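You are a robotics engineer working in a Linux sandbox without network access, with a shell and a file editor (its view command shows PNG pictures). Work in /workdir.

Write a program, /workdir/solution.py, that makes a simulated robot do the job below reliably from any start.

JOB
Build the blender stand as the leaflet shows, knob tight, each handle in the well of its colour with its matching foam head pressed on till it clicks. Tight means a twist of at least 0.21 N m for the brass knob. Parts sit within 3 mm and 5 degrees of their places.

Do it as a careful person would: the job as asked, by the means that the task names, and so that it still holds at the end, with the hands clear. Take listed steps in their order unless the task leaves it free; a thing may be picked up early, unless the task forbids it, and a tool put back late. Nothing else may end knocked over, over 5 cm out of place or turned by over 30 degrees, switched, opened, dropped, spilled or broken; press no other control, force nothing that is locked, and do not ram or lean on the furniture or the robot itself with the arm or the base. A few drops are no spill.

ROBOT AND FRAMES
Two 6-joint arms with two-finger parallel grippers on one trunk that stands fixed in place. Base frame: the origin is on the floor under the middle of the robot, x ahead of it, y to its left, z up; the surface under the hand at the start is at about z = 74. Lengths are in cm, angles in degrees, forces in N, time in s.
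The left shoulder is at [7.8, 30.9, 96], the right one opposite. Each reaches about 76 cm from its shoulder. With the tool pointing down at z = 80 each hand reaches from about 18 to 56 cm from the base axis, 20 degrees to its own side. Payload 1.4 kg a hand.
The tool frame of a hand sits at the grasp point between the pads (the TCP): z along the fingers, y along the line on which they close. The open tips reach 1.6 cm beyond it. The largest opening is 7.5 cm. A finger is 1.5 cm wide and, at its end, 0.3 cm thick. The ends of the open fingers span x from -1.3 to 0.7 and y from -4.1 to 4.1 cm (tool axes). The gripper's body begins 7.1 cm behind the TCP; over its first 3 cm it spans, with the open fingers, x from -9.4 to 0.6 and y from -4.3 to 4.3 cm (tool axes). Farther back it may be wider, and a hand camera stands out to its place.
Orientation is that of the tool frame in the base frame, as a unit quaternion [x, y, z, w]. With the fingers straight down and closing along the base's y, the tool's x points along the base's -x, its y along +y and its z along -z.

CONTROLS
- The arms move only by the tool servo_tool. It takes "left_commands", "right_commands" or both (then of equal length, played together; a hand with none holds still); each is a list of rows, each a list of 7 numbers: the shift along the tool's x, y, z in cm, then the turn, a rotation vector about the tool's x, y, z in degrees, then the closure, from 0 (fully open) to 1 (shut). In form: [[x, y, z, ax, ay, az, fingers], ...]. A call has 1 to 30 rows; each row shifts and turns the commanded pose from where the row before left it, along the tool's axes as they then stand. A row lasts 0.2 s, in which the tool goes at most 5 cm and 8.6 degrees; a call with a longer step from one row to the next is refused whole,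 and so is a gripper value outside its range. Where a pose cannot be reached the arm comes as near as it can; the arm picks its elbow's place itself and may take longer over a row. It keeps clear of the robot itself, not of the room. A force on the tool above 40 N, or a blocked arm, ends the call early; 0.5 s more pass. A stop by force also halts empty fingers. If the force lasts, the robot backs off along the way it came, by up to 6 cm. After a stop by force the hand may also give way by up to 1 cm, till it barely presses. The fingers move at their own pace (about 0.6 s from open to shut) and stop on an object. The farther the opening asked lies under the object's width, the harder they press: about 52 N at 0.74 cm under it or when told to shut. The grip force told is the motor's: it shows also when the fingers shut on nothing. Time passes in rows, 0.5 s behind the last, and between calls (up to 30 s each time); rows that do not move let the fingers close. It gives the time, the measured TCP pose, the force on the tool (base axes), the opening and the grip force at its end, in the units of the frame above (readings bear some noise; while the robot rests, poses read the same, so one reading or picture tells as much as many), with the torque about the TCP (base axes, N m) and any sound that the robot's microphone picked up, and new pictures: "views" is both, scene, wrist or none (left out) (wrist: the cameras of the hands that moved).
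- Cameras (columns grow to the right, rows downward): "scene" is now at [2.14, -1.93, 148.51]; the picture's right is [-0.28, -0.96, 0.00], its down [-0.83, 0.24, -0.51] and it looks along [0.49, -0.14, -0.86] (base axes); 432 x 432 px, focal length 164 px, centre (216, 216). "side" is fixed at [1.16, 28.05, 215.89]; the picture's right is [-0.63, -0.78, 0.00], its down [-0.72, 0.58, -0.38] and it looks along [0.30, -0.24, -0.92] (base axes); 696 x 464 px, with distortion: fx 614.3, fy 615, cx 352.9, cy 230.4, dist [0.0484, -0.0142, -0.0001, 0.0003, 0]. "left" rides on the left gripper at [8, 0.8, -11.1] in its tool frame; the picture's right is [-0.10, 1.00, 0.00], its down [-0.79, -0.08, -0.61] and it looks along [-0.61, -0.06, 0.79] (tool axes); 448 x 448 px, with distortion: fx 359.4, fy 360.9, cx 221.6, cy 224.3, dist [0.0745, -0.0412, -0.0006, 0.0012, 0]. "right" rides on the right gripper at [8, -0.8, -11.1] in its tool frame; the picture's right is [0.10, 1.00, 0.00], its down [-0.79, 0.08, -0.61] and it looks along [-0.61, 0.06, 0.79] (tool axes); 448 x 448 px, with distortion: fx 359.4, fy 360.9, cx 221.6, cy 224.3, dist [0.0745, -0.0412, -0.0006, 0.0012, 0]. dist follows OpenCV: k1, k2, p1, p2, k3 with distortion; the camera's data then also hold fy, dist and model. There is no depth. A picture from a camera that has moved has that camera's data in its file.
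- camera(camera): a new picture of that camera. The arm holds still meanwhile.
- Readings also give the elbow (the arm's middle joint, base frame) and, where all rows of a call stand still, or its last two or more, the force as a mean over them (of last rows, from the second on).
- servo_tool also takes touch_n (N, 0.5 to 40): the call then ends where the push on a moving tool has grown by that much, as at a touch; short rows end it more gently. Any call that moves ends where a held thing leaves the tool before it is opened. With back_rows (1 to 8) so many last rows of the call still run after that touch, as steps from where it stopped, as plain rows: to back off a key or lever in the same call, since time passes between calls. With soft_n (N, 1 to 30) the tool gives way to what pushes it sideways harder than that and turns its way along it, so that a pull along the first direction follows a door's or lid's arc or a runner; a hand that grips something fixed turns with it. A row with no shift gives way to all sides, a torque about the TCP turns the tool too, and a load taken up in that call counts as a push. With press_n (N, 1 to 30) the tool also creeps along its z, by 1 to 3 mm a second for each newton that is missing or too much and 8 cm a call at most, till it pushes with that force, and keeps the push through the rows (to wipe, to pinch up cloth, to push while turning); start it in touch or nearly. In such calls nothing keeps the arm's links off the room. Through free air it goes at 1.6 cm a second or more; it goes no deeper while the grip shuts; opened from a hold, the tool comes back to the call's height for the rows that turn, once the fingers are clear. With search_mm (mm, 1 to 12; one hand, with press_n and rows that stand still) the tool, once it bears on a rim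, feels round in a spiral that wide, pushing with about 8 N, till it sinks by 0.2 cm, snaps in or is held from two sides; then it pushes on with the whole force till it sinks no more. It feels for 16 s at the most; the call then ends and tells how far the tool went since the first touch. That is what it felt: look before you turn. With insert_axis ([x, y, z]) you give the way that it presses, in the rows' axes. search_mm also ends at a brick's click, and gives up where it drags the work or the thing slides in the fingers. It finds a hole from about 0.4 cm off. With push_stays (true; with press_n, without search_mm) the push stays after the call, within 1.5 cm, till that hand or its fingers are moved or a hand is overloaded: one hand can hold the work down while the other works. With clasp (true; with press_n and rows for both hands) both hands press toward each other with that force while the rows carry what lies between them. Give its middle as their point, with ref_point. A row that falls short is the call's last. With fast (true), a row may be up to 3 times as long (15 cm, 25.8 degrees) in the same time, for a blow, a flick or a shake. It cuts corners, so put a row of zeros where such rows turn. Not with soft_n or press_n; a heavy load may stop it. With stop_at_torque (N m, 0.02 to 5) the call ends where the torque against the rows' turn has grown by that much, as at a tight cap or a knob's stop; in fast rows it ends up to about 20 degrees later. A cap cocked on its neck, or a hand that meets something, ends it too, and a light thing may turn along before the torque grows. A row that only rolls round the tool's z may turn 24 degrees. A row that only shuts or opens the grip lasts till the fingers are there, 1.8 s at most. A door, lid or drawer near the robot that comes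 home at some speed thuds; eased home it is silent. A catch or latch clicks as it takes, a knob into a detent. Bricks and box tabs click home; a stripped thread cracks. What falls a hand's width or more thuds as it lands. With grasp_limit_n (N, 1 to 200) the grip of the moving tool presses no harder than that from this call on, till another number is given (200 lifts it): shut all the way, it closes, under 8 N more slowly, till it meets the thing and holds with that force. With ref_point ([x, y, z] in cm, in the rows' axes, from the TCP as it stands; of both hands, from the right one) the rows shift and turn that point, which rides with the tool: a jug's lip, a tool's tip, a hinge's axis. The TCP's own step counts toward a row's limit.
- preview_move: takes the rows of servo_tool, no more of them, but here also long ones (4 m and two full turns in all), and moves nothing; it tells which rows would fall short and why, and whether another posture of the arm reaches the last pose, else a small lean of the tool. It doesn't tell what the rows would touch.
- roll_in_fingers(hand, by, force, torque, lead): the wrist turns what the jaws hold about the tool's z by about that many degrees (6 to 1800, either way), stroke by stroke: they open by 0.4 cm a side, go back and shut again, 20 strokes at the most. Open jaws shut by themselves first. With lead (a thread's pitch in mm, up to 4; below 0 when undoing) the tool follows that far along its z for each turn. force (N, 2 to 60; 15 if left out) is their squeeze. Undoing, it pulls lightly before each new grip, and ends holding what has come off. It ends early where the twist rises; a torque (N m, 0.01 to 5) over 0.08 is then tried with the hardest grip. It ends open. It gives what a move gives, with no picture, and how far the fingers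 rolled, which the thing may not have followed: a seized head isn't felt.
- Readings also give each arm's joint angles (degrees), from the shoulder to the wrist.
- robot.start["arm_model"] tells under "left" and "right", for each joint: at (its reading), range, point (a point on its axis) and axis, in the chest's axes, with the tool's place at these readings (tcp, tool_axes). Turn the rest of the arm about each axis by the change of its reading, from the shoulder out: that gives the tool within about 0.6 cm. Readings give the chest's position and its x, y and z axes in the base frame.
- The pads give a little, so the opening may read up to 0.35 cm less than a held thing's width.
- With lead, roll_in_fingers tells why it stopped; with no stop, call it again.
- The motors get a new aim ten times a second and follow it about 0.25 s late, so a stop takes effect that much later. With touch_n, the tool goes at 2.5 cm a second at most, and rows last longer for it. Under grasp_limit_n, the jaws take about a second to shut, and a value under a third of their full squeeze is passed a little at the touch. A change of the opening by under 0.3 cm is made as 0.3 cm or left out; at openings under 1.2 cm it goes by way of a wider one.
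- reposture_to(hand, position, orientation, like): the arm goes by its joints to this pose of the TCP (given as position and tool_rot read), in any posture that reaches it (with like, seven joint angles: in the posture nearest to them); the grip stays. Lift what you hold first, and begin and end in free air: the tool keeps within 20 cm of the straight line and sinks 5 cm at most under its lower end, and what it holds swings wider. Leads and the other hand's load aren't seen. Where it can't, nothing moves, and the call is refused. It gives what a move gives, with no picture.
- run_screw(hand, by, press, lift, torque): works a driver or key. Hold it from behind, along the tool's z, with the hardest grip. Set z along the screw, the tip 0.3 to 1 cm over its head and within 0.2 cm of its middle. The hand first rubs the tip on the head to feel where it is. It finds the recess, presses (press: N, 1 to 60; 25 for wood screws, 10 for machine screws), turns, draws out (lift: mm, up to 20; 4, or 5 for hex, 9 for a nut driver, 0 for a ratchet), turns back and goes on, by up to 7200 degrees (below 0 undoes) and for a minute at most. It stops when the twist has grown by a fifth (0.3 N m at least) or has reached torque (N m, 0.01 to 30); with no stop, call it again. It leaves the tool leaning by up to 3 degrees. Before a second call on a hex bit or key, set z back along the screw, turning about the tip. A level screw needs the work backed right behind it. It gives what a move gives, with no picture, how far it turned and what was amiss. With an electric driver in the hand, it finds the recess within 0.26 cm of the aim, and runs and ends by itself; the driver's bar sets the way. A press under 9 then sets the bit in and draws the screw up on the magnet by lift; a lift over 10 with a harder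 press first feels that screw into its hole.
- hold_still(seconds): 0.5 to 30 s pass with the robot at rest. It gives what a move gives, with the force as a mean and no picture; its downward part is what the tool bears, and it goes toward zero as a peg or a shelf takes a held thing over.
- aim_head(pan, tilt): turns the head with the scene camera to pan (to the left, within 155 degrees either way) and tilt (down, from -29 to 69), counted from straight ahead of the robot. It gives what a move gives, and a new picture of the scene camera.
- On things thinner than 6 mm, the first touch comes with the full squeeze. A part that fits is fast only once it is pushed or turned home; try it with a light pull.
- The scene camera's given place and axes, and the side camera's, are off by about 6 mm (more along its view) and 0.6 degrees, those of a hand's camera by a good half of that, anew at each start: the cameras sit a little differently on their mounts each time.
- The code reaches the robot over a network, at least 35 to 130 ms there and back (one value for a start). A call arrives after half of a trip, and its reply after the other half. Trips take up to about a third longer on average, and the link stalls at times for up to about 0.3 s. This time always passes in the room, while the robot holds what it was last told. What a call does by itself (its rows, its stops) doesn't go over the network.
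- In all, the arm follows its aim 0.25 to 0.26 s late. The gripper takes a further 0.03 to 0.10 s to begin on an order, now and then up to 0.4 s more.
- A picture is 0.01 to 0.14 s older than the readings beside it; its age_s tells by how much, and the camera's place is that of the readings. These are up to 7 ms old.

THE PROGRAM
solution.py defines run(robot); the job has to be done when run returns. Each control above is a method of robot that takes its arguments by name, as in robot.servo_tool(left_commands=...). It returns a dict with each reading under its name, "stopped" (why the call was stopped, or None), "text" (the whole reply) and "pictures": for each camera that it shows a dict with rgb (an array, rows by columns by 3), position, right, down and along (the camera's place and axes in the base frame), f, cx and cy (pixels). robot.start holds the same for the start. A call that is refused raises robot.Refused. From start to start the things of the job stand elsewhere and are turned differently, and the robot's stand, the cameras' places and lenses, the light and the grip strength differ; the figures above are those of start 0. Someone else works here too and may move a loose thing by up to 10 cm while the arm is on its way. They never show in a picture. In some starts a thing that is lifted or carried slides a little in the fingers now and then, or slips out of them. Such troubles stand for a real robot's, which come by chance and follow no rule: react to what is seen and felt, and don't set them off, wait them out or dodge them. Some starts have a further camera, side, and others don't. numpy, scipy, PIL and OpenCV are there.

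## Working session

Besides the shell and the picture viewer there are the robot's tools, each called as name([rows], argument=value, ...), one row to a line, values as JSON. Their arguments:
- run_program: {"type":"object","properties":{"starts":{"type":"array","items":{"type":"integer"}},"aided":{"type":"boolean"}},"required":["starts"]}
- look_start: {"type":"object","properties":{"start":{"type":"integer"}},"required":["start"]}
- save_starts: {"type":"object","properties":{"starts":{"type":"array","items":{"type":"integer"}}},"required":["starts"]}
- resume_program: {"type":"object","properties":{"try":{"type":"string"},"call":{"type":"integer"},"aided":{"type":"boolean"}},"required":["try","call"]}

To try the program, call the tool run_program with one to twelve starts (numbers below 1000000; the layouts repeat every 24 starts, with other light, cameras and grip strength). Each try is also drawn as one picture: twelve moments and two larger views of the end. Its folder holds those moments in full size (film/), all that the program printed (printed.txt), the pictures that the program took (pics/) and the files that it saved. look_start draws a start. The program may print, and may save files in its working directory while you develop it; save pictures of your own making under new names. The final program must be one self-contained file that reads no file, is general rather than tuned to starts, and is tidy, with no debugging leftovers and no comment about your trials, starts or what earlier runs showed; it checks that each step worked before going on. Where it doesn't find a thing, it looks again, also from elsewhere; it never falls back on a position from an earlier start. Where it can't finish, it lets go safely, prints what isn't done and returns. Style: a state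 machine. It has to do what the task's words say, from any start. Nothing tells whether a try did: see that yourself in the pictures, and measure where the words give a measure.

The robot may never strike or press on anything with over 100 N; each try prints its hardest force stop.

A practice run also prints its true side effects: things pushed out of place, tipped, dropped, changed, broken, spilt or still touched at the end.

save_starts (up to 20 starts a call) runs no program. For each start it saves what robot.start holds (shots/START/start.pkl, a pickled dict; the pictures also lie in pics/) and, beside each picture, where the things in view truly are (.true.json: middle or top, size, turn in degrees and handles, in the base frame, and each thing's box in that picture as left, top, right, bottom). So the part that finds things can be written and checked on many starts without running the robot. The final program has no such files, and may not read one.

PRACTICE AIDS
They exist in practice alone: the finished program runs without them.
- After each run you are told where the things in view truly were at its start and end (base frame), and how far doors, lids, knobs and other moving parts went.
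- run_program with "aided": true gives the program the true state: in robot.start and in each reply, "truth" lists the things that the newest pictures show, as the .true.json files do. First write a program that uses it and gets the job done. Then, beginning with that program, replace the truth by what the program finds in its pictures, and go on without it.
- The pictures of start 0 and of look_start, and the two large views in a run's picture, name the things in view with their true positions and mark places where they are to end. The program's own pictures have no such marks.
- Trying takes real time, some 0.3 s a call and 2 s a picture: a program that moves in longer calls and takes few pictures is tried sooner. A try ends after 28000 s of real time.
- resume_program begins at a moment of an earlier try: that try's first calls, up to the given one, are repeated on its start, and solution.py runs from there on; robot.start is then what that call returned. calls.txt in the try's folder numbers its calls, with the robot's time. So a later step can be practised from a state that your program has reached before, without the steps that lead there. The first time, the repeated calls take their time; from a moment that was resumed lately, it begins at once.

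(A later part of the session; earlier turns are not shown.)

```bash
cd /workdir; cat src/g_measure.py src/h_arm.py
```

```text
# ---------------------------------------------------------------------------------------------- measuring

UNANCHORED = 4.0  # pixels that a picture may be off if only the arm's joints tell where it was taken


def sights_of(bench, views, part):
    return [(view, view.hands + bench.hiders((part.name,))) for view in views]


def darkness(view, place, radii, height, order):
    """The pattern of dark spots that repeats so often round an axis: its phase is order times their angle."""
    points = np.array([ring(radius, height, 96) for radius in radii])
    pixels = view.project(apply(place, points))
    shown = sample(view.free, pixels) > 0.99
    values = sample(view.mask("bright"), pixels)
    values = (values[shown].mean() - values) * shown if shown.any() else 0 * values
    return (values * np.exp(1j * order * np.arctan2(points[..., 1], points[..., 0]))).mean()


def keyed(part, place, views):
    """An upright part's pose spun so that its x axis is square to its bore."""
    def pattern(radii, height, order):
        return sum(darkness(view, on_bore(view, part, place)[0], radii, height, order) * view.pose[2, 2] ** 4 for view in views)

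    spin = math.degrees(np.angle(-pattern((0.56, 0.6, 0.64), part.height, 4))) / 4
    if part.name == "disc":
        spin += wrap(math.degrees(np.angle(pattern((6.0, 6.2, 6.4), 0.6, 8))) / 8 - spin, 45)
    return place @ pose(rotation=about(Z, spin))


def measure(bench, views, part, rough):
    """Fits a loose part to close pictures from its rough pose."""
    sights, shape, place = sights_of(bench, views, part), part.outline, rough
    for spans in ((8, 5, 3), (3, 2)):
        pivot = nudged(place, np.r_[part.height / 2 * Z, 0, 0, 0])
        place = (found := fit(sights, shape, place, pivot, [0.4, 0.4, 0.4, 12, 12, 0.01], spans, 1.0)).pose
    if part.reversible and place[2, 2] < 0:
        place = place @ pose(part.height * Z, about(X, 180))
    floor = bench.floor(place[:3, 3])
    if slope_of(place) < (2 if part.name == "disc" else 9) and abs(place[2, 3] - floor) < 0.35:
        upright = pose(np.r_[apply(place, part.height / 2 * Z)[:2], floor])
        standing = fit(sights, shape, upright, upright, [0.3, 0.3, 0.03, 0.05, 0.05, 0.01], (3, 2), 1.0)
        if standing.count > 0.9 * found.count:
            place, found = standing.pose, standing
    if part.square and slope_of(place) < 25:
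        place = keyed(part, place, views)
        place = fit(sights, part.shape, place, place, [0.05, 0.05, 0.03, 0.1, 0.1, 4], (2.5, 2), 1.0).pose
    return found._replace(pose=place)


def stand_in(bench, views, extra):
    """The sights of the stand in some pictures, and its shape: the plate and what sits on the post."""
    stand, others = PLATE + POST, list(extra)
    for part in bench.parts.values():
        if part.seated and part.square:
            stand += part.shape.placed(inverse(bench.plate) @ part.pose)
        elif part.pose is not None:
            others.append((part.shape, part.pose))
    return [(view, view.hands + others) for view in views], stand


def follow_stand(bench, views, extra):
    """Notes it if some pictures show that the stand has slid or turned."""
    found = refit(*stand_in(bench, views, extra), bench.plate, bench.plate, [0.5, 0.5, 0.01, 0.01, 0.01, 3], 2.5)
    step = step_to(bench.plate, found.pose) * [1, 1, 0, 0, 0, 1]
    if found.share > 0.45 and found.spread[5, 5] < 0.4 ** 2 and (np.hypot(*step[:2]) > 0.3 or abs(step[5]) > 1):
        log("  stand moved", step, found.share, found.count)  # dev
        bench.move_stand(nudged(bench.plate, step))


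def anchor(sight, shape, place, target):
    """Mends a camera's pose so that a shape is seen where it is; gives the pixels that it may still be off."""
    found = refit([sight], shape, place, pose(target), [0.2, 0.2, 0.2, 0.4, 0.4, 0.5])
    if found.share < 0.35 or found.count < 15:
        return UNANCHORED
    sight[0].pose = place @ inverse(found.pose) @ sight[0].pose
    return 0.1


def measure_held(bench, arm, views, sigma, slack=0.05):
    """Notes how a part lies in a hand; sigma is along the tool's axes, at the pads."""
    part, held = arm.load
    sights, pads = sights_of(bench, views, part), arm.tool @ pose(PAD)
    found = refit(sights, part.known_shape, arm.tool @ held, pads, sigma, slack)
    if found.share < 0.68:
        x, z, tilt = (a.ravel() for a in np.meshgrid(np.arange(-1.6, 1.7, 0.4), np.arange(-1.6, 1.7, 0.4), np.arange(-40, 41, 8)))
        slid = pads @ pose(np.c_[x, 0 * x, z], about(Y, tilt)) @ pose(-PAD) @ held
        scores = likeness(views, part, slid[:, :3, 3], slid[:, :3, 2]) - 0.03 * np.hypot(np.hypot(x, z), tilt / 20)
        for start in slid[np.argsort(-scores)[:2]]:
            other = fit(sights, part.known_shape, start, pads, [0.3, 0.15, 0.3, 2, 8, 2], (10, 6, 3, 2), slack)
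            log("  slid?", step_to(arm.tool @ held, other.pose), other.share, other.count, "was", found.share, found.count)  # dev
            if other.count > 1.15 * found.count:
                found = other
    if found.share < 0.4:
        show("held", views, part.shape, found.pose)  # dev
        raise Trouble(f"the {part.name} isn't in the hand as it should be")
    arm.load = Load(part, inverse(arm.tool) @ found.pose)
    return found


def confirm(bench, views, slack, part):
    """Whether anchored pictures show a part in its seat."""
    loose = 0.15 if part.kind in ("handle", "head") else 0.03
    found = refit(sights_of(bench, views, part), part.shape, part.pose, pose(apply(part.pose, part.grip * Z)),
                  [loose, loose, 0.3, 10 * loose, 10 * loose, 2], slack)
    miss = apply(found.pose, part.height / 2 * Z) - apply(bench.seat(part), part.height / 2 * Z)
    log("check", part.name, miss, "slope", slope_of(found.pose), "yaw", wrap(heading(found.pose[:3, 0]) - heading(bench.plate[:3, 0]), 90), "share", found.share, found.count, "sz", found.spread[2, 2] ** 0.5, slack)  # dev
    show("check", views, part.shape, found.pose)  # dev
    if found.share < 0.45 or found.spread[2, 2] > 0.08 ** 2:
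        return False
    if abs(miss[2]) > 0.28 or np.hypot(*miss[:2]) > 0.4 or slope_of(found.pose) > 5:
        return False
    part.pose = found.pose if part.kind in ("disc", "handle", "head") else part.pose
    return True


# ---------------------------------------------------------------------------------------------- the arms

PLAY = np.array([0.04, 0.25, 0.1, 0.5, 0.42, 0.5])  # how far friction keeps each joint behind its aim
STIFFNESS = np.array([400, 400, 400, 20, 20, 20])  # N m per radian
LIGHT_GRIP, FULL_GRIP = 15, 200
LINK = 5.0  # the radius of the forearm and the wrist
Load = namedtuple("Load", "part pose")  # a part in a hand, with its pose in the tool's frame


class Trouble(Exception):
    """A step did not work."""


class Stopped(Trouble):
    """The robot ended a move early."""


class Arm:
    """One arm: what it is told, what it reads, and what the calibration adds to its readings."""

    def __init__(self, hand, start):
        self.hand, self.kinematics = hand, Kinematics(hand, start["arm_model"][hand])
        self.offsets, self.sag, self.gain = np.zeros(6), np.zeros(6), np.ones(3)
        self.closure, self.load = 0.0, None
        self.claims = []  # joint angles that it is about to take, and that the other arm has to keep clear of
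        self.note(start)
        self.forget_aim()
        self.told_mount = inverse(self.kinematics.forward(self.read)) @ View(start["pictures"][hand]).pose
        self.mount = self.told_mount

    def note(self, reply):
        def reading(name):
            return np.array(reply[f"{self.hand}_{name}"], float)

        self.read = self.kinematics.sharpened(self.kinematics.from_reading(reading("joint angles")), reading("position"),
                                              Rotation.from_quat(reading("tool_rot")).as_matrix())
        self.gap = float(reading("finger_gap"))
        self.force = reading("mean force" if f"{self.hand}_mean force" in reply else "wrist_force")
        self.torque = reading("ft_torque")

    def forget_aim(self):
        """The robot aims at where it is."""
        self.aim, self.wanted, self.lead = self.read, self.read, np.zeros(6)

    def aims_for(self, angles):
        """What to aim at for the joints to come to some angles, one set after the other."""
        aims = []
        for wanted in angles - self.offsets + self.sag:
            self.lead, self.wanted = np.clip(self.lead + 2 * (wanted - self.wanted), -PLAY, PLAY), wanted
            aims.append(wanted + self.lead)
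        return aims

    @property
    def angles(self):
        return self.read + self.offsets

    @property
    def tool(self):
        return self.kinematics.forward(self.angles)

    def shapes(self, whole=True):
        return hand_shapes(self.tool, self.gap, whole)

    def body(self, angles):
        """The middles and radii of balls that cover the hand, its load, and the arm up to its elbow."""
        tools, joints, _ = self.kinematics.chain(angles)
        elbow, bend, wrist = np.moveaxis(joints[..., 2:5, :], -2, 0)
        links = np.stack([elbow + (bend - elbow) * share for share in np.linspace(0, 1, 6)] + [wrist], -2)
        balls = self.balls()
        return np.concatenate([apply(tools, balls[:, :3]), links], -2), np.r_[balls[:, 3], [LINK] * 7]

    def own_room(self, angles, balls):
        """The room that balls in the tool's frame and the wrist have from the robot's front bar and the shoulder."""
        tools, joints, _ = self.kinematics.chain(angles)
        x, y, z = np.moveaxis(np.concatenate([apply(tools, balls[:, :3]), joints[..., 3:5, :]], -2), -1, 0)
        post = np.hypot(x - self.kinematics.root[0], y - self.kinematics.root[1])
        room = np.minimum(from_edge(x - BAR_FRONT, z - BAR_TOP), from_edge(post - 7, z - 100)) - np.r_[balls[:, 3], 2.2, 2.2]
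        return np.minimum(room.min(-1), (angles[..., 1] + 45) / 3)

    def balls(self):
        """Balls that cover the hand and its load, in the tool's frame."""
        balls = hand_balls(self.gap)
        return balls if self.load is None else np.vstack([balls, self.load.part.balls(self.load.pose)])

    def angles_for(self, goal, tip=PAD):
        return self.kinematics.nearest(goal[None], tip)[0][0]

    def line(self, start, goal):
        """Joint angles along a straight line of the tool, and their least margin."""
        step = step_to(start, goal)
        count = math.ceil(max(np.linalg.norm(step[:3]) / 1.5, np.linalg.norm(step[3:]) / 4, 1))
        shares = np.arange(count + 1)[:, None] / count
        angles, margins = self.kinematics.nearest(start @ pose(shares * step[:3], turn(shares * step[3:])), PAD)
        return angles, margins.min()

    def spread(self, knots, shift, angle):
        """Joint angles along a way through knots, so that the tool goes in even steps of at most that size."""
        shares = np.linspace(0, len(knots) - 1, 8 * len(knots) + 24)
        dense = np.transpose([np.interp(shares, np.arange(len(knots)), joint) for joint in np.transpose(knots)])
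        tools = self.kinematics.forward(dense)
        steps = inverse(tools[:-1]) @ tools[1:]
        way = np.cumsum(np.r_[0, np.maximum(np.linalg.norm(steps[:, :3, 3], axis=1) / shift,
                                            np.linalg.norm(turn_of(steps[:, :3, :3]), axis=1) / angle) + 1e-9])
        stops = np.linspace(0, way[-1], math.ceil(way[-1]) + 1)
        return np.transpose([np.interp(stops, way, joint) for joint in dense.T])

    def push(self, force):
        """How far the aim has to lie beyond the joints for the pads to push straight down with a force."""
        levers = np.degrees(self.kinematics.slopes(self.angles, PAD)[1][2]) / 100
        return np.degrees(-force * levers / STIFFNESS)

    def learn(self, goal, tip, share):
        """Allows for a share of what the tool misses of a pose. The big joints make up for a wrist that sticks."""
        change = self.angles_for(goal, tip) - self.angles
        change[3:] -= np.clip(change[3:], -0.15, 0.15)
        tool, slopes = self.kinematics.slopes(self.angles + change, tip)
        change[:3] += np.linalg.solve(slopes[:3, :3], apply(goal, tip) - apply(tool, tip))
        self.sag = np.clip(self.sag + share * np.clip(change, -2, 2), -6, 6)


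def rows_between(a, b):
    """Steps from one pose to another that are short enough for a row each."""
    step = step_to(a, b)
    count = math.ceil(max(np.linalg.norm(step[:3]) / 4.5, np.linalg.norm(step[3:]) / 8, 1))
    poses = [nudged(a, step * k / count) for k in range(count + 1)]
    return [step_to(start, end) for start, end in zip(poses, poses[1:])]


class Rig:
    """The robot's two arms and their cameras."""

    def __init__(self, robot):
        self.robot, self.arms = robot, [Arm(hand, robot.start) for hand in HANDS]
        self.said = ""

    def other(self, arm):
        return self.arms[1 - self.arms.index(arm)]

    def call(self, **arguments):
        try:
            reply = self.robot.servo_tool(**arguments)
        except self.robot.Refused as refusal:
            raise Trouble(f"a move was refused ({refusal})") from refusal
        for arm in self.arms:
            arm.note(reply)
        self.said += reply["text"]
        return reply

    def play(self, arm, aims, rest=2, **options):
        """Takes an arm's aim through some joint angles, a row for each, and rests there for some rows."""
        poses = arm.kinematics.forward([arm.aim, *aims] + [aims[-1]] * rest)
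        rows = [[*map(float, step), arm.closure] for a, b in zip(poses, poses[1:]) for step in rows_between(a, b)]
        for first in range(0, len(rows), 30):
            reply = self.call(**{f"{arm.hand}_commands": rows[first:first + 30]}, **options)
            if reply["stopped"]:
                arm.forget_aim()
                raise Stopped(f"the {arm.hand} arm was stopped ({reply['stopped']})")
            if "out of reach" in reply["text"]:
                arm.forget_aim()
                raise Trouble(f"the {arm.hand} arm fell short")
        arm.aim = aims[-1]

    def follow(self, arm, knots, pace=3.0, rest=2):
        """Moves through free air along knots of joint angles, at so many cm a row."""
        self.play(arm, arm.aims_for(arm.spread([arm.angles, *knots], pace, min(2.3 * pace, 6.5))[1:]), rest)
        if rest > 1:
            arm.learn(arm.kinematics.forward(knots[-1]), PAD, 0.6)

    def straight(self, arm, goal, pace=1.5, rest=2):
        angles, margin = arm.line(arm.tool, goal)
        if margin < -2:
            raise Trouble(f"the {arm.hand} arm can't follow a straight line")
        self.follow(arm, angles[1:], pace, rest)

    def steer(self, arm, goal, tip=PAD, learn=0.3):
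        """One short step to a pose. A share of what the tip misses of it is allowed for in the next."""
        aim, = arm.aims_for(arm.angles_for(goal, tip)[None])
        self.play(arm, arm.spread([arm.aim, aim], 0.6, 3)[1:])
        arm.learn(goal, tip, learn)

    def grip(self, arm, opening, force=FULL_GRIP, rows=3):
        arm.closure = float(np.clip(1 - opening / OPEN, 0, 1))
        self.play(arm, [arm.aim], rows, grasp_limit_n=force)

    def pictures(self, *arms):
        rows = {f"{arm.hand}_commands": [[0, 0, 0, 0, 0, 0, arm.closure]] for arm in arms}
        pictures = self.call(views="wrist", **rows)["pictures"]
        return [pictures[arm.hand] for arm in arms]

    def look(self, *arms):
        """What some hands' cameras see now, with what the hands themselves hide."""
        views = []
        for arm, picture in zip(arms, self.pictures(*arms)):
            views.append(View(picture, arm.gain))
            views[-1].pose = arm.tool @ arm.mount
        for arm, view in zip(arms, views):
            view.hands = arm.shapes(False) + self.other(arm).shapes()
            view.cover(view.hands)
        return views


# ---------------------------------------------------------------------------------------------- calibration

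Shot = namedtuple("Shot", "arm read gap picture")


def sight_plate(shot, rough):
    """The camera's pose as seen from the plate in one picture and the weights of its six errors, or None."""
    view = View(shot.picture)
    plate, score = spot_plate(view, rough[:2, 3] - 7, rough[:2, 3] + 7)
    if score < 3.5:
        return None
    plate = petals_seen(view, plate)
    hand = hand_shapes(shot.arm.kinematics.forward(shot.read), shot.gap, False)
    found = fit([(view, [(POST, plate)] + hand)], PLATE, plate, plate, [2, 2, 2, 5, 5, 5])
    if found.share < 0.6 or found.count < 120:
        return None
    seen, lever = inverse(found.pose) @ view.pose, np.eye(6)
    lever[:3, 3:] = np.radians(np.cross(np.eye(3), seen[:3, 3]))
    spread = found.spread + lever @ np.diag(np.repeat([0.05, 0.12], 3) ** 2) @ lever.T
    return seen, np.linalg.inv(np.linalg.cholesky(spread))


def calibrate(arms, sightings, rough):
    """Sets the joints' offsets and the cameras' mounts so that all sightings agree on the plate's pose; gives that."""
    start = np.r_[rough[:3, 3], heading(rough[:3, 0]), np.zeros(24)]
    sigma = np.r_[5, 5, 0.05, 10, np.tile([2] * 6 + [0.25] * 3 + [0.3] * 3, 2)]

    def misses(x):
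        back, errors, out = inverse(pose(x[:3], about(Z, x[3]))), x[4:].reshape(2, 2, 6), [(x - start) / sigma]
        for shot, seen, weights in sightings:
            offsets, slip = errors[arms.index(shot.arm)]
            camera = shot.arm.kinematics.forward(shot.read + offsets) @ nudged(shot.arm.told_mount, slip)
            out.append(weights @ step_to(pose(), back @ camera @ inverse(seen)))
        return np.concatenate(out)

    x = least_squares(misses, least_squares(misses, start).x, loss="soft_l1", f_scale=2.5).x
    plate = pose(x[:3], about(Z, x[3]))
    for arm, (offsets, slip) in zip(arms, x[4:].reshape(2, 2, 6)):
        arm.offsets, arm.mount = offsets, nudged(arm.told_mount, slip)
        views = [view_of(shot) for shot, _, _ in sightings if shot.arm is arm]
        whites = [sample(view.rgb, pixels)[sample(view.free, pixels) > 0.99]
                  for view in views for pixels in [view.project(apply(plate, ring(3.5, 0, 24)))]]
        arm.gain = arm.gain * 200 / np.median(np.vstack(whites), 0)
    return plate


def view_of(shot):
    view, tool = View(shot.picture, shot.arm.gain), shot.arm.kinematics.forward(shot.read + shot.arm.offsets)
    view.pose, view.hands = tool @ shot.arm.mount, hand_shapes(tool, shot.gap, False)
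    view.cover(view.hands)
    return view
```

```bash
cd /workdir; cat src/i_plan.py src/j_scout.py
```

```text
# ---------------------------------------------------------------------------------------------- planning

TRAVEL_HEIGHT = 85.5  # above everything that stands loose on the table
SIGHT_ANGLE = 19.0  # from the tool's axis to the middle of what its camera sees past the fingers
GRID_STEP = 5
GRID = np.arange(-180.0, 180.0, GRID_STEP)
GRIPS = pose(rotation=attitude(GRID[None], GRID[:, None])) @ pose(-PAD)  # by tilt and yaw, about the pads' point
PICK_ROOM, RELEASE_ROOM, PICK_RISE = 1.8, 0.9, 5.0
DETOUR = 6.0  # the cost of setting a part down and taking it anew
Pick = namedtuple("Pick", "cost arm pose grip")  # the part's pose, and the tool's pose in the part's frame


def excess(value, scale):
    return (np.maximum(value, 0) / scale) ** 2


def hidden(hiders, point, eyes, grow=0.3):
    """From which of some places a point is hidden."""
    return np.any([shape.hides(place, point, eyes, grow) for shape, place in hiders] + [np.zeros(len(eyes), bool)], 0)


class Planner:
    """Chooses grips, viewpoints and ways that keep clear of what is on the table."""

    def __init__(self, rig, bench):
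        self.rig, self.bench = rig, bench

    def room(self, arm, angles, skip=()):
        """The room that an arm has at each of some joint angles, and the height of its lowest point."""
        other = self.rig.other(arm)
        centres, radii = arm.body(angles)
        room = np.minimum(self.bench.clearance(centres, radii, skip), arm.own_room(angles, arm.balls()))
        for theirs, sizes in map(other.body, [other.angles, *other.claims]):
            apart = cdist(centres.reshape(-1, 3), theirs).reshape(len(centres), len(radii), -1) - radii[:, None] - sizes
            apart -= np.where((radii[:, None] == LINK) & (sizes == LINK), 4, 1.5)
            room = np.minimum(room, apart.min((1, 2)))
        return room, (centres[..., 2] - radii).min(1)

    def exits(self, arm, tool):
        """Straight ways from a pose up into free air, each with its cost."""
        home, out = unit((arm.kinematics.root - tool[:3, 3]) * [1, 1, 0]), []
        least = min(1.0, arm.kinematics.solve(tool)[1] - 0.3)
        for rise, back in itertools.product((0, 3, 6, 9, 13, 17), (0, 4, 10)):
            angles, margin = arm.line(tool, shifted(tool, rise * Z + back * home))
            if margin > least:
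                room, lowest = self.room(arm, angles)
                if room.min() > min(room[0] - 0.2, 1.0) and room[-1] > 1.2:
                    out.append((rise + 1.5 * back + 4 * max(TRAVEL_HEIGHT - lowest[-1], 0), angles, lowest[-1]))
        return out

    def departures(self, arm):
        """The same from where an arm is. If it is hemmed in, it goes straight up as far as it can."""
        lines = [arm.line(arm.tool, shifted(arm.tool, rise * Z)) for rise in (12, 9, 6, 3, 1)]
        angles = max(lines, key=lambda line: min(line[1], 0))[0]
        return self.exits(arm, arm.tool) or [(0, angles, self.room(arm, angles)[1][-1])]

    def route(self, arm, goal):
        """Three stretches of joint angles to a pose: up, across and down."""
        pairs = sorted(itertools.product(self.departures(arm), self.exits(arm, goal)),
                       key=lambda pair: pair[0][0] + pair[1][0])
        high = arm.kinematics.solve(pose([34, 18 * SIDE[arm.hand], 102], attitude(-15 * SIDE[arm.hand], 25)))[0]
        for via in ([], [high]):
            for (_, up, first), (_, down, last) in pairs[:10] + pairs[10::6]:
                across = arm.spread([up[-1], *via, down[-1]], 1.5, 4)
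                room, lowest = self.room(arm, across)
                if room.min() > min(room[0] - 0.1, 1.2) and lowest.min() > min(first, last, TRAVEL_HEIGHT) - 0.7:
                    return up, across, down[::-1]
        raise Trouble(f"no free way for the {arm.hand} arm")

    def viewpoints(self, arm, point, distance, slope, yaw_cost=lambda yaws: 0, hiders=(), also=()):
        """Tool poses from which an arm's camera sees a point, the best first, each with its cost.

        The slope is that of the line of sight from straight down. Points named by also had better be unhidden too.
        """
        yaws, slopes, distances = (a.ravel() for a in np.meshgrid(
            np.arange(-150.0, 151, 7.5), np.arange(0.0, 81, 5), distance + np.array([-3, 0, 3, 6, 10, 15, 22])))
        rotations = attitude(yaws, slopes - SIGHT_ANGLE)
        reach = arm.mount[:3, 3] + distances[:, None] * (about(Y, -SIGHT_ANGLE) @ Z)
        tools = pose(point - (rotations @ reach[..., None])[..., 0], rotations)
        angles, margins = arm.kinematics.solve(tools)
        costs = (((slopes - slope) / 12) ** 2 + ((distances - distance) / 5) ** 2 + yaw_cost(yaws)
                 + excess(12 - margins, 8) + (angles[:, 4] / 70) ** 2 + (angles[:, 5] / 90) ** 2)
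        order = np.flatnonzero(margins > 3)
        order, out = order[np.argsort(costs[order])], []
        for first in range(0, len(order), 120):
            batch = order[first:first + 120]
            room, lowest = self.room(arm, angles[batch])
            eyes = (tools[batch] @ arm.mount)[:, :3, 3]
            extra = 10 * hidden(hiders, point, eyes) + sum(2 * hidden(hiders, spot, eyes) for spot in also)
            out += [(cost, tools[i]) for i, cost, ok in
                    zip(batch, costs[batch] + extra, (room > 2.2) & (lowest > TRAVEL_HEIGHT - 3)) if ok]
            if out and min(cost for cost, _ in out) < costs[batch[-1]]:
                break
        return sorted(out, key=lambda option: option[0])

    def hold_costs(self, arm, tools, opening, rise, skip):
        """What it costs to come down by rise into each of some tool poses; infinite where it can't be done."""
        angles, margins = arm.kinematics.solve(tools)
        margins = np.minimum(margins, arm.kinematics.solve(shifted(tools, rise * Z))[1])
        costs, ok = np.full(margins.shape, np.inf), (margins > 1) & (tools[..., 2, 2] < 0.05)
        if ok.any():
            balls = hand_balls(opening)
            room = self.bench.clearance(apply(tools[ok], balls[:, :3]), balls[:, 3], skip)
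            room = np.minimum(room, arm.own_room(angles[ok], balls) - 1)
            tilts = np.degrees(np.arccos(-tools[ok][:, 2, 2].clip(-1, 1)))
            costs[ok] = np.where(room > 0, excess(0.9 - room, 0.35) + excess(14 - margins[ok], 7)
                                 + excess(abs(tilts - 22) - 8, 25) + (angles[ok][:, 4] / 45) ** 2
                                 + (angles[ok][:, 5] / 75) ** 2, np.inf)
        return costs

    def seat_costs(self, arm, part, tools):
        """The same for tool poses that hold a part in its seat, whose mouth the hand's camera had better see."""
        drops, skip = part.drop(tools[..., 2, 2]), (part.name, *part.mates)
        costs = excess(drops, 1.5) + self.hold_costs(arm, shifted(tools, drops[..., None] * Z), part.width + RELEASE_ROOM,
                                                     part.entry + 1, skip)
        ok = costs < 3 * DETOUR
        if part.kind in ("handle", "head") and ok.any():
            mouth, eyes = self.bench.seat(part)[:3, 3] + part.entry * Z, (tools[ok] @ arm.mount)[:, :3, 3] + part.entry * Z
            near = [(other.shape, other.pose) for other in self.bench.parts.values()
                    if other.seated and other.name not in (*skip, "disc", "spacer")]
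            slopes = np.degrees(np.arccos(unit(eyes - mouth)[:, 2]))
            costs[ok] += 1.5 * hidden(near, mouth, eyes, 0.6) + excess(50 - slopes, 8) * (part.kind == "head")
        return costs

    def seat_table(self, arm, part):
        """The cost of seating a part for each grip on it."""
        table = self.seat_costs(arm, part, self.bench.seat(part) @ pose(part.grip * Z) @ GRIPS)
        if part.square:
            return np.tile(table.reshape(len(GRID), 4, -1).min(1), 4)
        return table.min(1, keepdims=True) + 0 * GRID

    def free_spots(self, part):
        """Some free places on the mat in easy reach."""
        points = self.bench.level(MAT_TOP + 0.5)[::3, ::3].reshape(-1, 3)
        points = points[self.bench.within_mat(points) > part.radius + 1.5]
        rooms = self.bench.clearance(points[:, None], np.zeros(1), (part.name,), False)
        spots = []
        for middle in ([33, 0], [33, 17], [33, -17]):
            costs = np.linalg.norm(points[:, :2] - middle, axis=1) + 3 * np.maximum(part.radius + 5 - rooms, 0)
            for _ in range(3):
                for spot in spots:
                    costs[np.linalg.norm(points - spot, axis=1) < 4.5] = np.inf
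                costs[rooms < part.radius + 1] = np.inf
                if np.isfinite(costs.min()):
                    spots.append(points[costs.argmin()])
        return [np.r_[spot[:2], MAT_TOP] for spot in spots]

    def detours(self, part):
        """For each arm the ways to set a part down, as (spot, slope of its axis, costs by grip tilt and yaw)."""
        arms, out = self.rig.arms, {arm: [] for arm in self.rig.arms}
        onward = {arm: self.seat_table(arm, part).min(1) for arm in arms}
        spots = self.free_spots(part)

        def tables(spot, height):
            return {arm: self.hold_costs(arm, pose(spot + height * Z) @ GRIPS, part.width + PICK_ROOM, PICK_RISE,
                                         (part.name,)) for arm in arms}

        def sloped(table, slope):
            return np.roll(table, slope // GRID_STEP, 0)

        for spot in spots:
            table = tables(spot, part.grip)
            after = DETOUR + min((table[arm].min(1) + onward[arm]).min() for arm in arms)
            for arm, lean in itertools.product(arms, range(-part.lean, part.lean + 1, GRID_STEP)):
                out[arm].append((spot, lean, sloped(table[arm], lean) + after + (lean / 10) ** 2))
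        if part.name == "disc":
            return out
        onward = {arm: np.min([onward[arm]] + [costs.min(1) for _, _, costs in out[arm]], 0) for arm in arms}
        for spot in spots[::2]:
            table = tables(spot, part.radius)
            after = 2 * DETOUR + np.min([np.roll((sloped(table[arm], slope) + onward[arm][:, None]).min(0), half)
                                         for arm in arms for slope, half in ((90, 0), (-90, len(GRID) // 2))], 0)
            for arm, slope in itertools.product(arms, (80, 90, 100, -80, -90, -100)):
                out[arm].append((spot, slope, sloped(table[arm], slope) + np.roll(after, (slope < 0) * len(GRID) // 2)
                                 + (abs(slope) != 90)))
        return out

    def pick(self, part, aside=False):
        """The best way to take a part, or None: so that it can be seated at once, or else set down for a better grip."""
        grips = pose(part.grip * Z) @ GRIPS
        skip = (part.name, *part.mates) if self.bench.over_seat(part, part.pose) else (part.name,)
        costs = [(arm, stance, self.hold_costs(arm, stance @ grips, part.width + PICK_ROOM, PICK_RISE, skip))
                 for arm in self.rig.arms for stance in part.stances()]

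        def best(onward):
            totals = [(table + onward[arm], arm, stance) for arm, stance, table in costs]
            return min((Pick(total.min(), arm, stance, grips.reshape(-1, 4, 4)[total.argmin()])
                        for total, arm, stance in totals), key=lambda choice: choice.cost)

        choice = best({arm: self.seat_table(arm, part) if part.keyed and not aside else np.inf for arm in self.rig.arms})
        if choice.cost > DETOUR + 3:
            onward = {arm: np.min([np.full(len(GRID), np.inf)] + [table.min(1) for _, _, table in ways], 0)[:, None]
                      for arm, ways in self.detours(part).items()}
            choice = min(choice, best(onward), key=lambda option: option.cost)
        return choice if np.isfinite(choice.cost) else None

    def pick_if(self, part, changes):
        """The best way to take a part if some others had other poses."""
        poses = {other: other.pose for other in changes}
        try:
            for other, place in changes.items():
                other.pose = place
            return self.pick(part)
        finally:
            for other, place in poses.items():
                other.pose = place

    def blocker(self, part):
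        """The loose part that has to be moved before another can be taken, or None."""
        options = []
        for other in self.bench.parts.values():
            if other is not part and other.pose is not None and not other.seated:
                freed = np.linalg.norm(other.middle - part.middle) < 16 and self.pick_if(part, {other: None})
                taken = freed and self.pick(other, True)
                if taken:
                    options.append((freed.cost + taken.cost, other))
        return min(options, key=lambda option: option[0])[1] if options else None

    def shut_in(self, part):
        """Whether the growing stand will be so much in the way of a part that it is better moved now."""
        if part.pose is None or self.bench.local(part.middle)[0] < 0:
            return False
        later = self.pick_if(part, {other: self.bench.seat(other) for other in self.bench.parts.values()
                                    if other is not part and other.step <= part.step})
        if later and later.cost < DETOUR + 3:
            return False
        now = self.pick(part, True)
        return now is not None and (later is None or later.cost > now.cost + 3)

    def put(self, arm, aside=False):
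        """Where to take the part in a hand: its pose there, and whether that is its seat."""
        part, held = arm.load
        places = self.bench.seat(part) @ pose(rotation=about(Z, GRID[::90 // GRID_STEP] if part.square else GRID))
        costs = self.seat_costs(arm, part, places @ inverse(held))
        best = costs.min() if part.keyed and not aside else np.inf, places[costs.argmin()], True
        if best[0] > DETOUR + 2:
            tilt = math.degrees(math.atan2(-held[0, 2], -held[2, 2]))
            row = round((tilt + 180) / GRID_STEP) % len(GRID)
            spin = about(Z, -heading(held[1, :3]) + 90)
            for spot, slope, table in self.detours(part)[arm]:
                if table[row].min() < best[0]:
                    rotation = about(Z, GRID[table[row].argmin()]) @ about(Y, slope) @ spin
                    foot = spot - rotation[:, 2] * [1, 1, 0] * part.grip + part.depth(rotation[:, 2]) * Z
                    best = table[row].min(), pose(foot, rotation), False
        if not np.isfinite(best[0]):
            raise Trouble(f"no way to put the {part.name} down")
        return best[1:]


# ---------------------------------------------------------------------------------------------- looking around

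# places to look at, in the plate's frame on an arm's own side: x, y, distance, slope of the view, its turn outward
SURVEY = ((-17, 12, 38, 20, 0), (-17, 32, 38, 20, 0), (-4, 34, 36, 25, 20), (10, 34, 36, 35, 0), (10, 16, 34, 35, 0),
          (-6, 18, 36, 25, 30))
ROUND_THE_PLATE = ((0, 0, 30, 25, 0), (0, 0, 30, 35, 45), (0, 0, 32, 60, 35), (0, 0, 30, 55, 0), (0, 0, 32, 60, -35),
                   (0, 0, 30, 35, -50))


def parking(arm):
    return pose([26, 45 * SIDE[arm.hand], 103], attitude(30 * SIDE[arm.hand], 10))


def facing(yaw, scale):
    """A cost for the yaws of a camera that should face one way."""
    return lambda yaws: (wrap(yaws - yaw) / scale) ** 2


def across(yaw):
    """A cost for the yaws of a camera that should look across a direction, from either side."""
    return lambda yaws: excess(abs(abs(wrap(yaws - yaw)) - 90) - 15, 18)


class Scout:
    """Moves the arms through free air, and finds things with their cameras."""

    def __init__(self, rig, bench, planner):
        self.rig, self.bench, self.planner = rig, bench, planner

    def go(self, arm, goal, pace=3.0, rest=2):
        up, across, down = self.planner.route(arm, goal)
        self.rig.follow(arm, [*up[1:], *across[1:], *down[1:]], pace, rest)

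    def park(self, arm):
        if np.linalg.norm(step_to(arm.tool, parking(arm))) > 5:
            self.go(arm, parking(arm), rest=0)

    def viewpoint(self, arm, *wish):
        options = self.planner.viewpoints(arm, *wish)
        if not options:
            raise Trouble(f"no place for the {arm.hand} camera")
        return options[0][1]

    def look_at(self, arm, *wish):
        self.go(arm, self.viewpoint(arm, *wish), rest=1)
        return self.rig.look(arm)[0]

    def nearest_arm(self, point):
        return min(self.rig.arms, key=lambda arm: np.linalg.norm(arm.kinematics.root - point))

    def sweep(self, stops):
        """Pictures of places beside the plate, from one arm after the other."""
        shots = []
        for arm in self.rig.arms:
            self.park(self.rig.other(arm))
            for x, y, distance, slope, aside in stops:
                point = apply(self.bench.plate, [x, y * SIDE[arm.hand], 0])
                yaw = heading(point - arm.kinematics.root) + aside * SIDE[arm.hand]
                self.go(arm, self.viewpoint(arm, point, distance, slope, facing(yaw, 20)), rest=1)
                picture = self.rig.pictures(arm)[0]
                shots.append(Shot(arm, arm.read, arm.gap, picture))
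        return shots

    def inspect(self, part, rough):
        """Two close looks at where a part should be. Gives its fitted pose, or None if it isn't there."""
        bench, point = self.bench, apply(rough, part.height / 2 * Z)
        arm, hiders = self.nearest_arm(point), bench.hiders((part.name, "post"))
        self.park(self.rig.other(arm))
        distance = 20 + part.radius + 0.7 * part.height
        views = [self.look_at(arm, point, distance, 10, lambda yaws: 0, hiders)]
        first, along = heading(point - views[0].eye), heading(rough[:3, 2])

        def yaw_cost(yaws):
            if part.square and slope_of(rough) > 30:
                return (wrap(yaws - along, 180) / 20) ** 2
            return excess(45 - abs(wrap(yaws - first)), 20)

        views.append(self.look_at(arm, point, distance, 50, yaw_cost, hiders))
        clean = unexplained(bench, views, part)
        options = [(0, rough[:3, 3], rough[:3, 2]), polish(bench, clean, part, rough[:3, 3], rough[:3, 2], (0.3, 0.25, 0.15)),
                   search_at(bench, clean, part, point, [0])]

        def weighed(option):
            found = measure(bench, views, part, pose(option[1], swing(Z, option[2])))
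            return found, likeness(clean, part, found.pose[None, :3, 3], found.pose[None, :3, 2])[0]

        fits = [weighed(option) for option in options]
        if max(found.share + score for found, score in fits) < 1.75:
            fits += [weighed(search_at(bench, clean, part, point, [slope])) for slope in slopes_of(part)]
        found, score = max(fits, key=lambda pair: pair[0].share + pair[1])
        log("inspect", part.name, found.pose[:3, 3], "slope", slope_of(found.pose), "yaw", heading(found.pose[:3, 0]), "share", found.share, found.count, "like", score, [slope_of(f.pose) for f, s in fits], [f.share + s for f, s in fits])  # dev
        show("inspect", views, part.shape, found.pose)  # dev
        if part.reversible and not bench.over_seat(part, found.pose) and not bore_seen(views, part, found.pose):
            return None
        sunk = found.pose[2, 3] - part.depth(found.pose[:3, 2]) < bench.floor(found.pose[:3, 3], -2) - 1
        if sunk and not bench.over_seat(part, found.pose):
            return None
        return found.pose if found.share > 0.5 and found.count >= 25 and score > 0.4 else None

    def anchored_views(self, arms, point, hiders=()):
        """Pictures from some hands, set right by the stand near a point, and how many pixels each may still be off."""
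        views = self.rig.look(*arms)
        follow_stand(self.bench, views, hiders)
        sights, stand = stand_in(self.bench, views, hiders)
        return views, [anchor(sight, stand, self.bench.plate, point) for sight in sights]

    def witness(self, part):
        """Whether a part is seen in its seat from the side, by one hand's camera or else by the other's."""
        point = apply(self.bench.seat(part), part.grip * Z)
        hiders = self.bench.hiders((part.name, *part.mates))
        for arm in sorted(self.rig.arms, key=lambda arm: np.linalg.norm(arm.kinematics.root - point)):
            self.park(self.rig.other(arm))
            self.go(arm, self.viewpoint(arm, point, 28, 62, lambda yaws: 0, hiders))
            if confirm(self.bench, *self.anchored_views([arm], point), part):
                return True
        return False

    def hunt(self, part, near):
        """Looks for a part round a place, then on the whole table. Gives its fitted pose, or None."""
        seat = self.bench.seat(part)
        for rise in (0.3, part.entry) if near is not None and np.hypot(*(near - seat[:3, 3])[:2]) < 3 else ():
            found = self.inspect(part, shifted(seat, rise * Z))
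            if found is not None:
                return found
        if near is not None:
            arm = self.nearest_arm(near)
            self.park(self.rig.other(arm))
            ahead = heading(near - arm.kinematics.root)
            views = [self.look_at(arm, np.r_[near[:2], MAT_TOP], 42, 25, facing(ahead + aside, 25)) for aside in (-45, 0, 45)]
            found = self.verify(part, views, near, 2)
            if found is not None:
                return found
        return self.verify(part, [view_of(shot) for shot in self.sweep(SURVEY + ROUND_THE_PLATE[:1])], None, 4)

    def verify(self, part, views, near, count):
        """Inspects the likeliest places of a part in some pictures."""
        tried = []
        for score, rough in search(self.bench, unexplained(self.bench, views, part), part, near):
            if score > 0.3 and len(tried) < count and all(np.linalg.norm(rough[:3, 3] - spot) > 2 for spot in tried):
                log("seek", score, rough[:3, 3], slope_of(rough))  # dev
                tried.append(rough[:3, 3])
                found = self.inspect(part, rough)
                if found is not None:
                    return found
        return None
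```

```bash
cd /workdir; cat src/j_seat.py
```

```text
# ---------------------------------------------------------------------------------------------- putting a part in

FLEX = 0.022  # cm that the hand gives, unseen by the joints, for each newton
WELL_MOUTH = 0.7  # how high above its seat a handle stands if it misses its well
PITCH, TIGHT = 0.1, 0.3  # of the stud: cm a turn, and the twist in N m to which the knob is turned
PECKS = ((0, 0, 0), (0, 0, 0), (1, 0, 0), (-1, 0, 0), (0, 1, 2), (0, -1, -2), (0, 0, 0), (1.4, 1, -3), (-1.4, 1, 3),
         (1.4, -1, 3), (-1.4, -1, -3))  # where to try a mouth: ahead, to the left (in steps of PECK) and twisted
PECK = 0.12


class Fitter:
    """Guides the part in one hand into its place, while the other hand's camera looks on."""

    def __init__(self, scout, arm, place):
        self.scout, self.rig, self.bench, self.arm = scout, scout.rig, scout.bench, arm
        self.part, self.aside, self.on_plate = arm.load.part, pose(), inverse(scout.bench.plate) @ place

    @property
    def place(self):
        return self.bench.plate @ self.on_plate

    def tool_for(self, rise):
        """The tool's pose that holds the part so high above its place."""
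        return shifted(self.place @ self.aside, rise * Z) @ inverse(self.arm.load.pose)

    def rise(self):
        return (self.arm.tool @ self.arm.load.pose)[2, 3] - self.place[2, 3] + FLEX * max(self.arm.force[2] - 2, 0)

    def call_observer(self):
        """Brings the other hand's camera to look at the mouth of the place, across this hand's line of sight."""
        arm, part = self.arm, self.part
        observer, mouth = self.rig.other(arm), self.place[:3, 3] + part.entry * Z
        ahead = heading(mouth - (arm.tool @ arm.mount)[:3, 3])
        hiders = hand_shapes(self.tool_for(part.entry), arm.gap) + self.bench.hiders(("post", *part.mates))
        arm.claims = [arm.angles_for(self.tool_for(rise)) for rise in (-0.5, part.entry / 2, part.entry + 4)]
        try:
            viewpoint = self.scout.viewpoint(observer, mouth, 27, 68, across(ahead), hiders,
                                             [mouth + 0.8 * Z, *(mouth + ring(1.2, 0.3, 4))])
        finally:
            arm.claims = []
        log("observer", wrap(heading(mouth - (viewpoint @ observer.mount)[:3, 3]) - ahead), (viewpoint @ observer.mount)[:3, 3] - mouth)  # dev
        self.scout.go(observer, viewpoint)

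    def sight(self):
        """Looks at the held part and the stand, and notes how the part is held. Gives how far it is from its place."""
        arm, part, bench = self.arm, self.part, self.bench
        held = (part.shape, arm.tool @ arm.load.pose)
        views, slack = self.scout.anchored_views([arm, self.rig.other(arm)], self.place[:3, 3] + part.entry * Z, [held])
        if part.kind == "handle":
            self.find_hole(views, slack, held)
        elif part.kind == "head":
            self.find_pin(views, slack, held)
        was = arm.tool @ arm.load.pose  # dev
        found = measure_held(bench, arm, views, [0.3, 0.3, 0.3, 3, 4, 3], slack)
        show("sight", views, part.shape, found.pose, bench.hiders())  # dev
        log("  sight: change", step_to(was, found.pose), "share", found.share, found.count, "at", step_to(self.place, found.pose), slack)  # dev
        return step_to(self.place, found.pose)

    def find_hole(self, views, slack, held):
        """A handle's place lies between its well and the hole in the disc, which has some play on the post."""
        bench, disc = self.bench, self.bench.parts["disc"]
        sights = [(view, hiders + [held]) for view, hiders in sights_of(bench, views, disc)]
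        found = fit(sights, disc.shape, disc.pose, disc.pose, [0.03, 0.03, 0.03, 0.1, 0.1, 1], (5, 3, 2), slack)
        if found.share > 0.5:
            disc.pose = found.pose
        holes = apply(inverse(bench.plate) @ disc.pose, [well(colour) for colour in COLOURS])
        self.on_plate[:2, 3] = (self.part.seat + holes[cdist(holes, [self.part.seat]).argmin()])[:2] / 2

    def find_pin(self, views, slack, held):
        """A head's place is on its handle, which may lean a little in its well."""
        bench, handle = self.bench, self.bench.parts[self.part.mates[0]]
        sights = [(view, hiders + [held]) for view, hiders in sights_of(bench, views, handle)]
        found = refit(sights, handle.shape, handle.pose, bench.seat(handle), [0.05, 0.05, 0.1, 1.5, 1.5, 0.01], slack)
        log("  handle", step_to(bench.seat(handle), found.pose)[:5], found.share, found.count)  # dev
        if found.share < 0.35:
            raise Trouble(f"the {handle.name} isn't seen in its well")
        handle.pose, top = found.pose, apply(found.pose, COLLAR_TOP * Z)
        self.on_plate[:3, 3] = apply(inverse(bench.plate), top)
        for k, sight in enumerate(sights):
            if slack[k] == UNANCHORED:
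                slack[k] = anchor(sight, handle.shape, handle.pose, top)

    def lower(self, rise, step, limit=np.inf, learn=0.3):
        """Lowers the part in steps to a height above its place; tells whether it got there without pushing too hard."""
        arm, start, foot = self.arm, self.rise(), self.arm.load.pose[:3, 3]
        for height in np.linspace(start, rise, math.ceil(abs(start - rise) / step) + 1)[1:]:
            self.rig.steer(arm, self.tool_for(height), foot, 0)
            log("   to %.2f" % height, step_to(shifted(self.place, height * Z), arm.tool @ arm.load.pose), "F", arm.force, "T", arm.torque, "rise", self.rise())  # dev
            if arm.force[2] > limit:
                return False
            if arm.force[2] < 4:
                arm.learn(self.tool_for(height), foot, learn)
        return True

    def touch_down(self):
        if self.lower(min(self.rise(), 1.2), 0.6, 14):
            self.lower(-0.9, 0.3, 6)

    def pecks(self, mouth):
        """Lifts the part clear of a mouth for one try after the other, each after a new look and a little aside."""
        ahead = about(Z, heading(self.place[:3, 3] - self.arm.kinematics.root) - heading(self.place[:3, 0]))
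        for count, (x, y, twist) in enumerate(PECKS):
            self.aside = pose(ahead @ [x * PECK, y * PECK, 0], about(Z, twist * self.part.square))
            if count:
                log("  PECK", count)  # dev
                self.lower(mouth + 0.8, 0.6)
                self.sight()
            yield count
        raise Trouble(f"the {self.part.name} doesn't go into its place")

    def enter(self, mouth, depth, limit):
        """Takes the part from above a mouth to a depth in it."""
        for _ in self.pecks(mouth):
            if self.rise() > mouth - depth and self.lower(mouth + 0.3, 0.3, limit):
                self.lower(mouth - depth - 0.6, 0.25, limit)
            if self.rise() < mouth - depth:
                break
        self.aside = pose(self.aside[:3, 3] / 2)

    def slide_on(self):
        """Takes a part with a square bore down the post."""
        self.enter(POST_TOP - self.part.seat[2], 0.7, 11)
        drop = self.part.drop(self.arm.tool[2, 2])
        self.lower(drop if drop else -0.3, 0.6, 12, 0.15)

    def sink(self):
        """Takes a handle through its hole in the disc and into its well."""
        self.enter(self.part.entry, 0.7, 7)
        self.lower(min(self.rise(), WELL_MOUTH + 0.7), 0.6, 9, 0.15)
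        self.enter(WELL_MOUTH, 0.27, 7)
        self.lower(-0.5, 0.3, 6)

    def press_on(self):
        """Sets a head on its pin and presses it home."""
        part, self.rig.said = self.part, ""
        for count in self.pecks(part.entry):
            if self.lower(min(self.rise(), part.entry + 0.3), 0.3, 6):
                self.lower(-0.4, 0.2, 5)
            if self.press(10 + count / 2) or part.fast:
                part.fast = True
                return

    def press(self, gentle):
        """Presses a head till it clicks. It would tip over on the pin's end, so there the push stays gentle."""
        arm, rig, base, miss = self.arm, self.rig, self.arm.aim, None
        for force in range(4, 52, 4):
            if "snap" in rig.said or arm.force[2] > 30 or arm.force[2] > gentle and self.rise() > 0.45 and miss is None:
                break
            if arm.force[2] > gentle + 2 and miss is None:
                miss = self.sight()
            if miss is not None and (miss[2] > 0.4 or np.hypot(*miss[:2]) > 0.2):
                break
            rig.play(arm, [base + arm.push(force)])
            log("   press", force, step_to(self.place, arm.tool @ arm.load.pose), "F", arm.force, "gap", arm.gap, "rise", self.rise())  # dev
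        home = "snap" in rig.said or arm.force[2] > 25 and (abs(self.sight()[:5]) < [0.25, 0.25, 0.2, 8, 8]).all()
        rig.play(arm, arm.spread([arm.aim, base], 0.4, 2)[1:] if force > 4 else [base])
        return home


class Turner:
    """Turns the knob on its stud, stroke by stroke."""

    def __init__(self, rig, planner, arm, tool):
        self.rig, self.arm, self.part = rig, arm, planner.bench.parts["knob"]
        self.axis, self.tool, self.yaw, self.turned = planner.bench.seat(self.part)[:3, 3], tool, 0.0, 0.0
        self.drags = [0.1]  # the twist that the joints' friction feigns
        yaws = np.arange(-60.0, 61, 5)
        tools = self.tools(yaws)
        free = planner.hold_costs(arm, tools, self.part.width + RELEASE_ROOM, 0, ("knob", *self.part.mates)) < 7
        blocked = np.r_[-65, yaws[~free & (yaws != 0)], 65]
        self.end, self.start = blocked[blocked < 0].max() + 5, blocked[blocked > 0].min() - 5
        log("  turner", self.start, self.end)  # dev
        if self.start - self.end < 10:
            raise Trouble("no room to turn the knob")

    def tools(self, yaws):
        return pose(self.axis - self.turned / 360 * PITCH * Z, about(Z, yaws)) @ pose(-self.axis) @ self.tool

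    def twist(self):
        """The torque about the stud against the hand's turn."""
        return (self.arm.torque + np.cross((self.arm.tool[:3, 3] - self.axis) / 100, self.arm.force))[2]

    def swing(self, yaw, step, **options):
        yaws = np.linspace(self.yaw, yaw, math.ceil(abs(yaw - self.yaw) / step) + 2)[1:]
        knots = self.arm.spread([self.arm.angles, *self.arm.kinematics.solve(self.tools(yaws))[0]], 1.0, step)
        try:
            self.rig.play(self.arm, self.arm.aims_for(knots[1:]), **options)
        finally:
            self.yaw = turn_of(self.arm.tool[:3, :3] @ self.tool[:3, :3].T)[2]

    def regrip(self, force):
        self.rig.grip(self.arm, self.part.width + RELEASE_ROOM, rows=1)
        self.swing(self.start, 7)
        self.arm.learn(self.tools(self.start), PAD, 0.3)
        self.rig.steer(self.arm, self.tools(self.start))
        self.rig.grip(self.arm, 0, force, rows=1)
        if not self.part.fills(self.arm.gap):
            raise Trouble("the fingers missed the knob")

    def stroke(self):
        """Turns on till the stroke ends; tells whether the twist has grown before that."""
        start, stopped = self.yaw, False
        try:
            self.swing(self.end, 6, stop_at_torque=0.18)
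            self.drags.append(self.twist())
        except Stopped as stop:
            if "torque" not in str(stop):
                raise
            stopped = True
        self.turned += start - self.yaw
        self.part.fast = self.part.fast or self.turned > 180
        log("  stroke", self.turned, stopped, "twist", self.twist(), "F", self.arm.force, "miss", step_to(self.tools(self.yaw), self.arm.tool), "gap", self.arm.gap)  # dev
        return stopped

    def wring(self):
        """Turns on by small steps, pressing the stand to the mat so it stays; tells whether the knob has got tight."""
        arm, press, drag, twists = self.arm, self.arm.push(12), max(np.median(self.drags), 0.1), [0]
        for yaw in np.arange(self.yaw, max(self.end, self.yaw - 24), -0.6):
            aim, = arm.aims_for(arm.angles_for(self.tools(yaw))[None])
            self.rig.play(arm, [aim + press])
            twists.append(self.twist() - drag)
            if min(twists[-2:]) > TIGHT:
                break
        log("  wring", twists, "drag", drag, "F", arm.force, "turned", self.yaw - turn_of(arm.tool[:3, :3] @ self.tool[:3, :3].T)[2])  # dev
        self.rig.play(arm, [aim])
        self.yaw = yaw
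        return min(twists[-2:]) > TIGHT or np.median(twists[-9:]) > 0.8 * TIGHT

    def tighten(self):
        """Runs the knob down with a light grip, and makes it tight with the hardest."""
        self.rig.grip(self.arm, 0, LIGHT_GRIP, rows=1)
        for _ in range(math.ceil(9 * 360 / (self.start - self.end)) + 8):
            if self.stroke():
                self.regrip(FULL_GRIP)
                if self.wring():
                    return
            self.regrip(LIGHT_GRIP)
        raise Trouble("the knob doesn't get tight")
```

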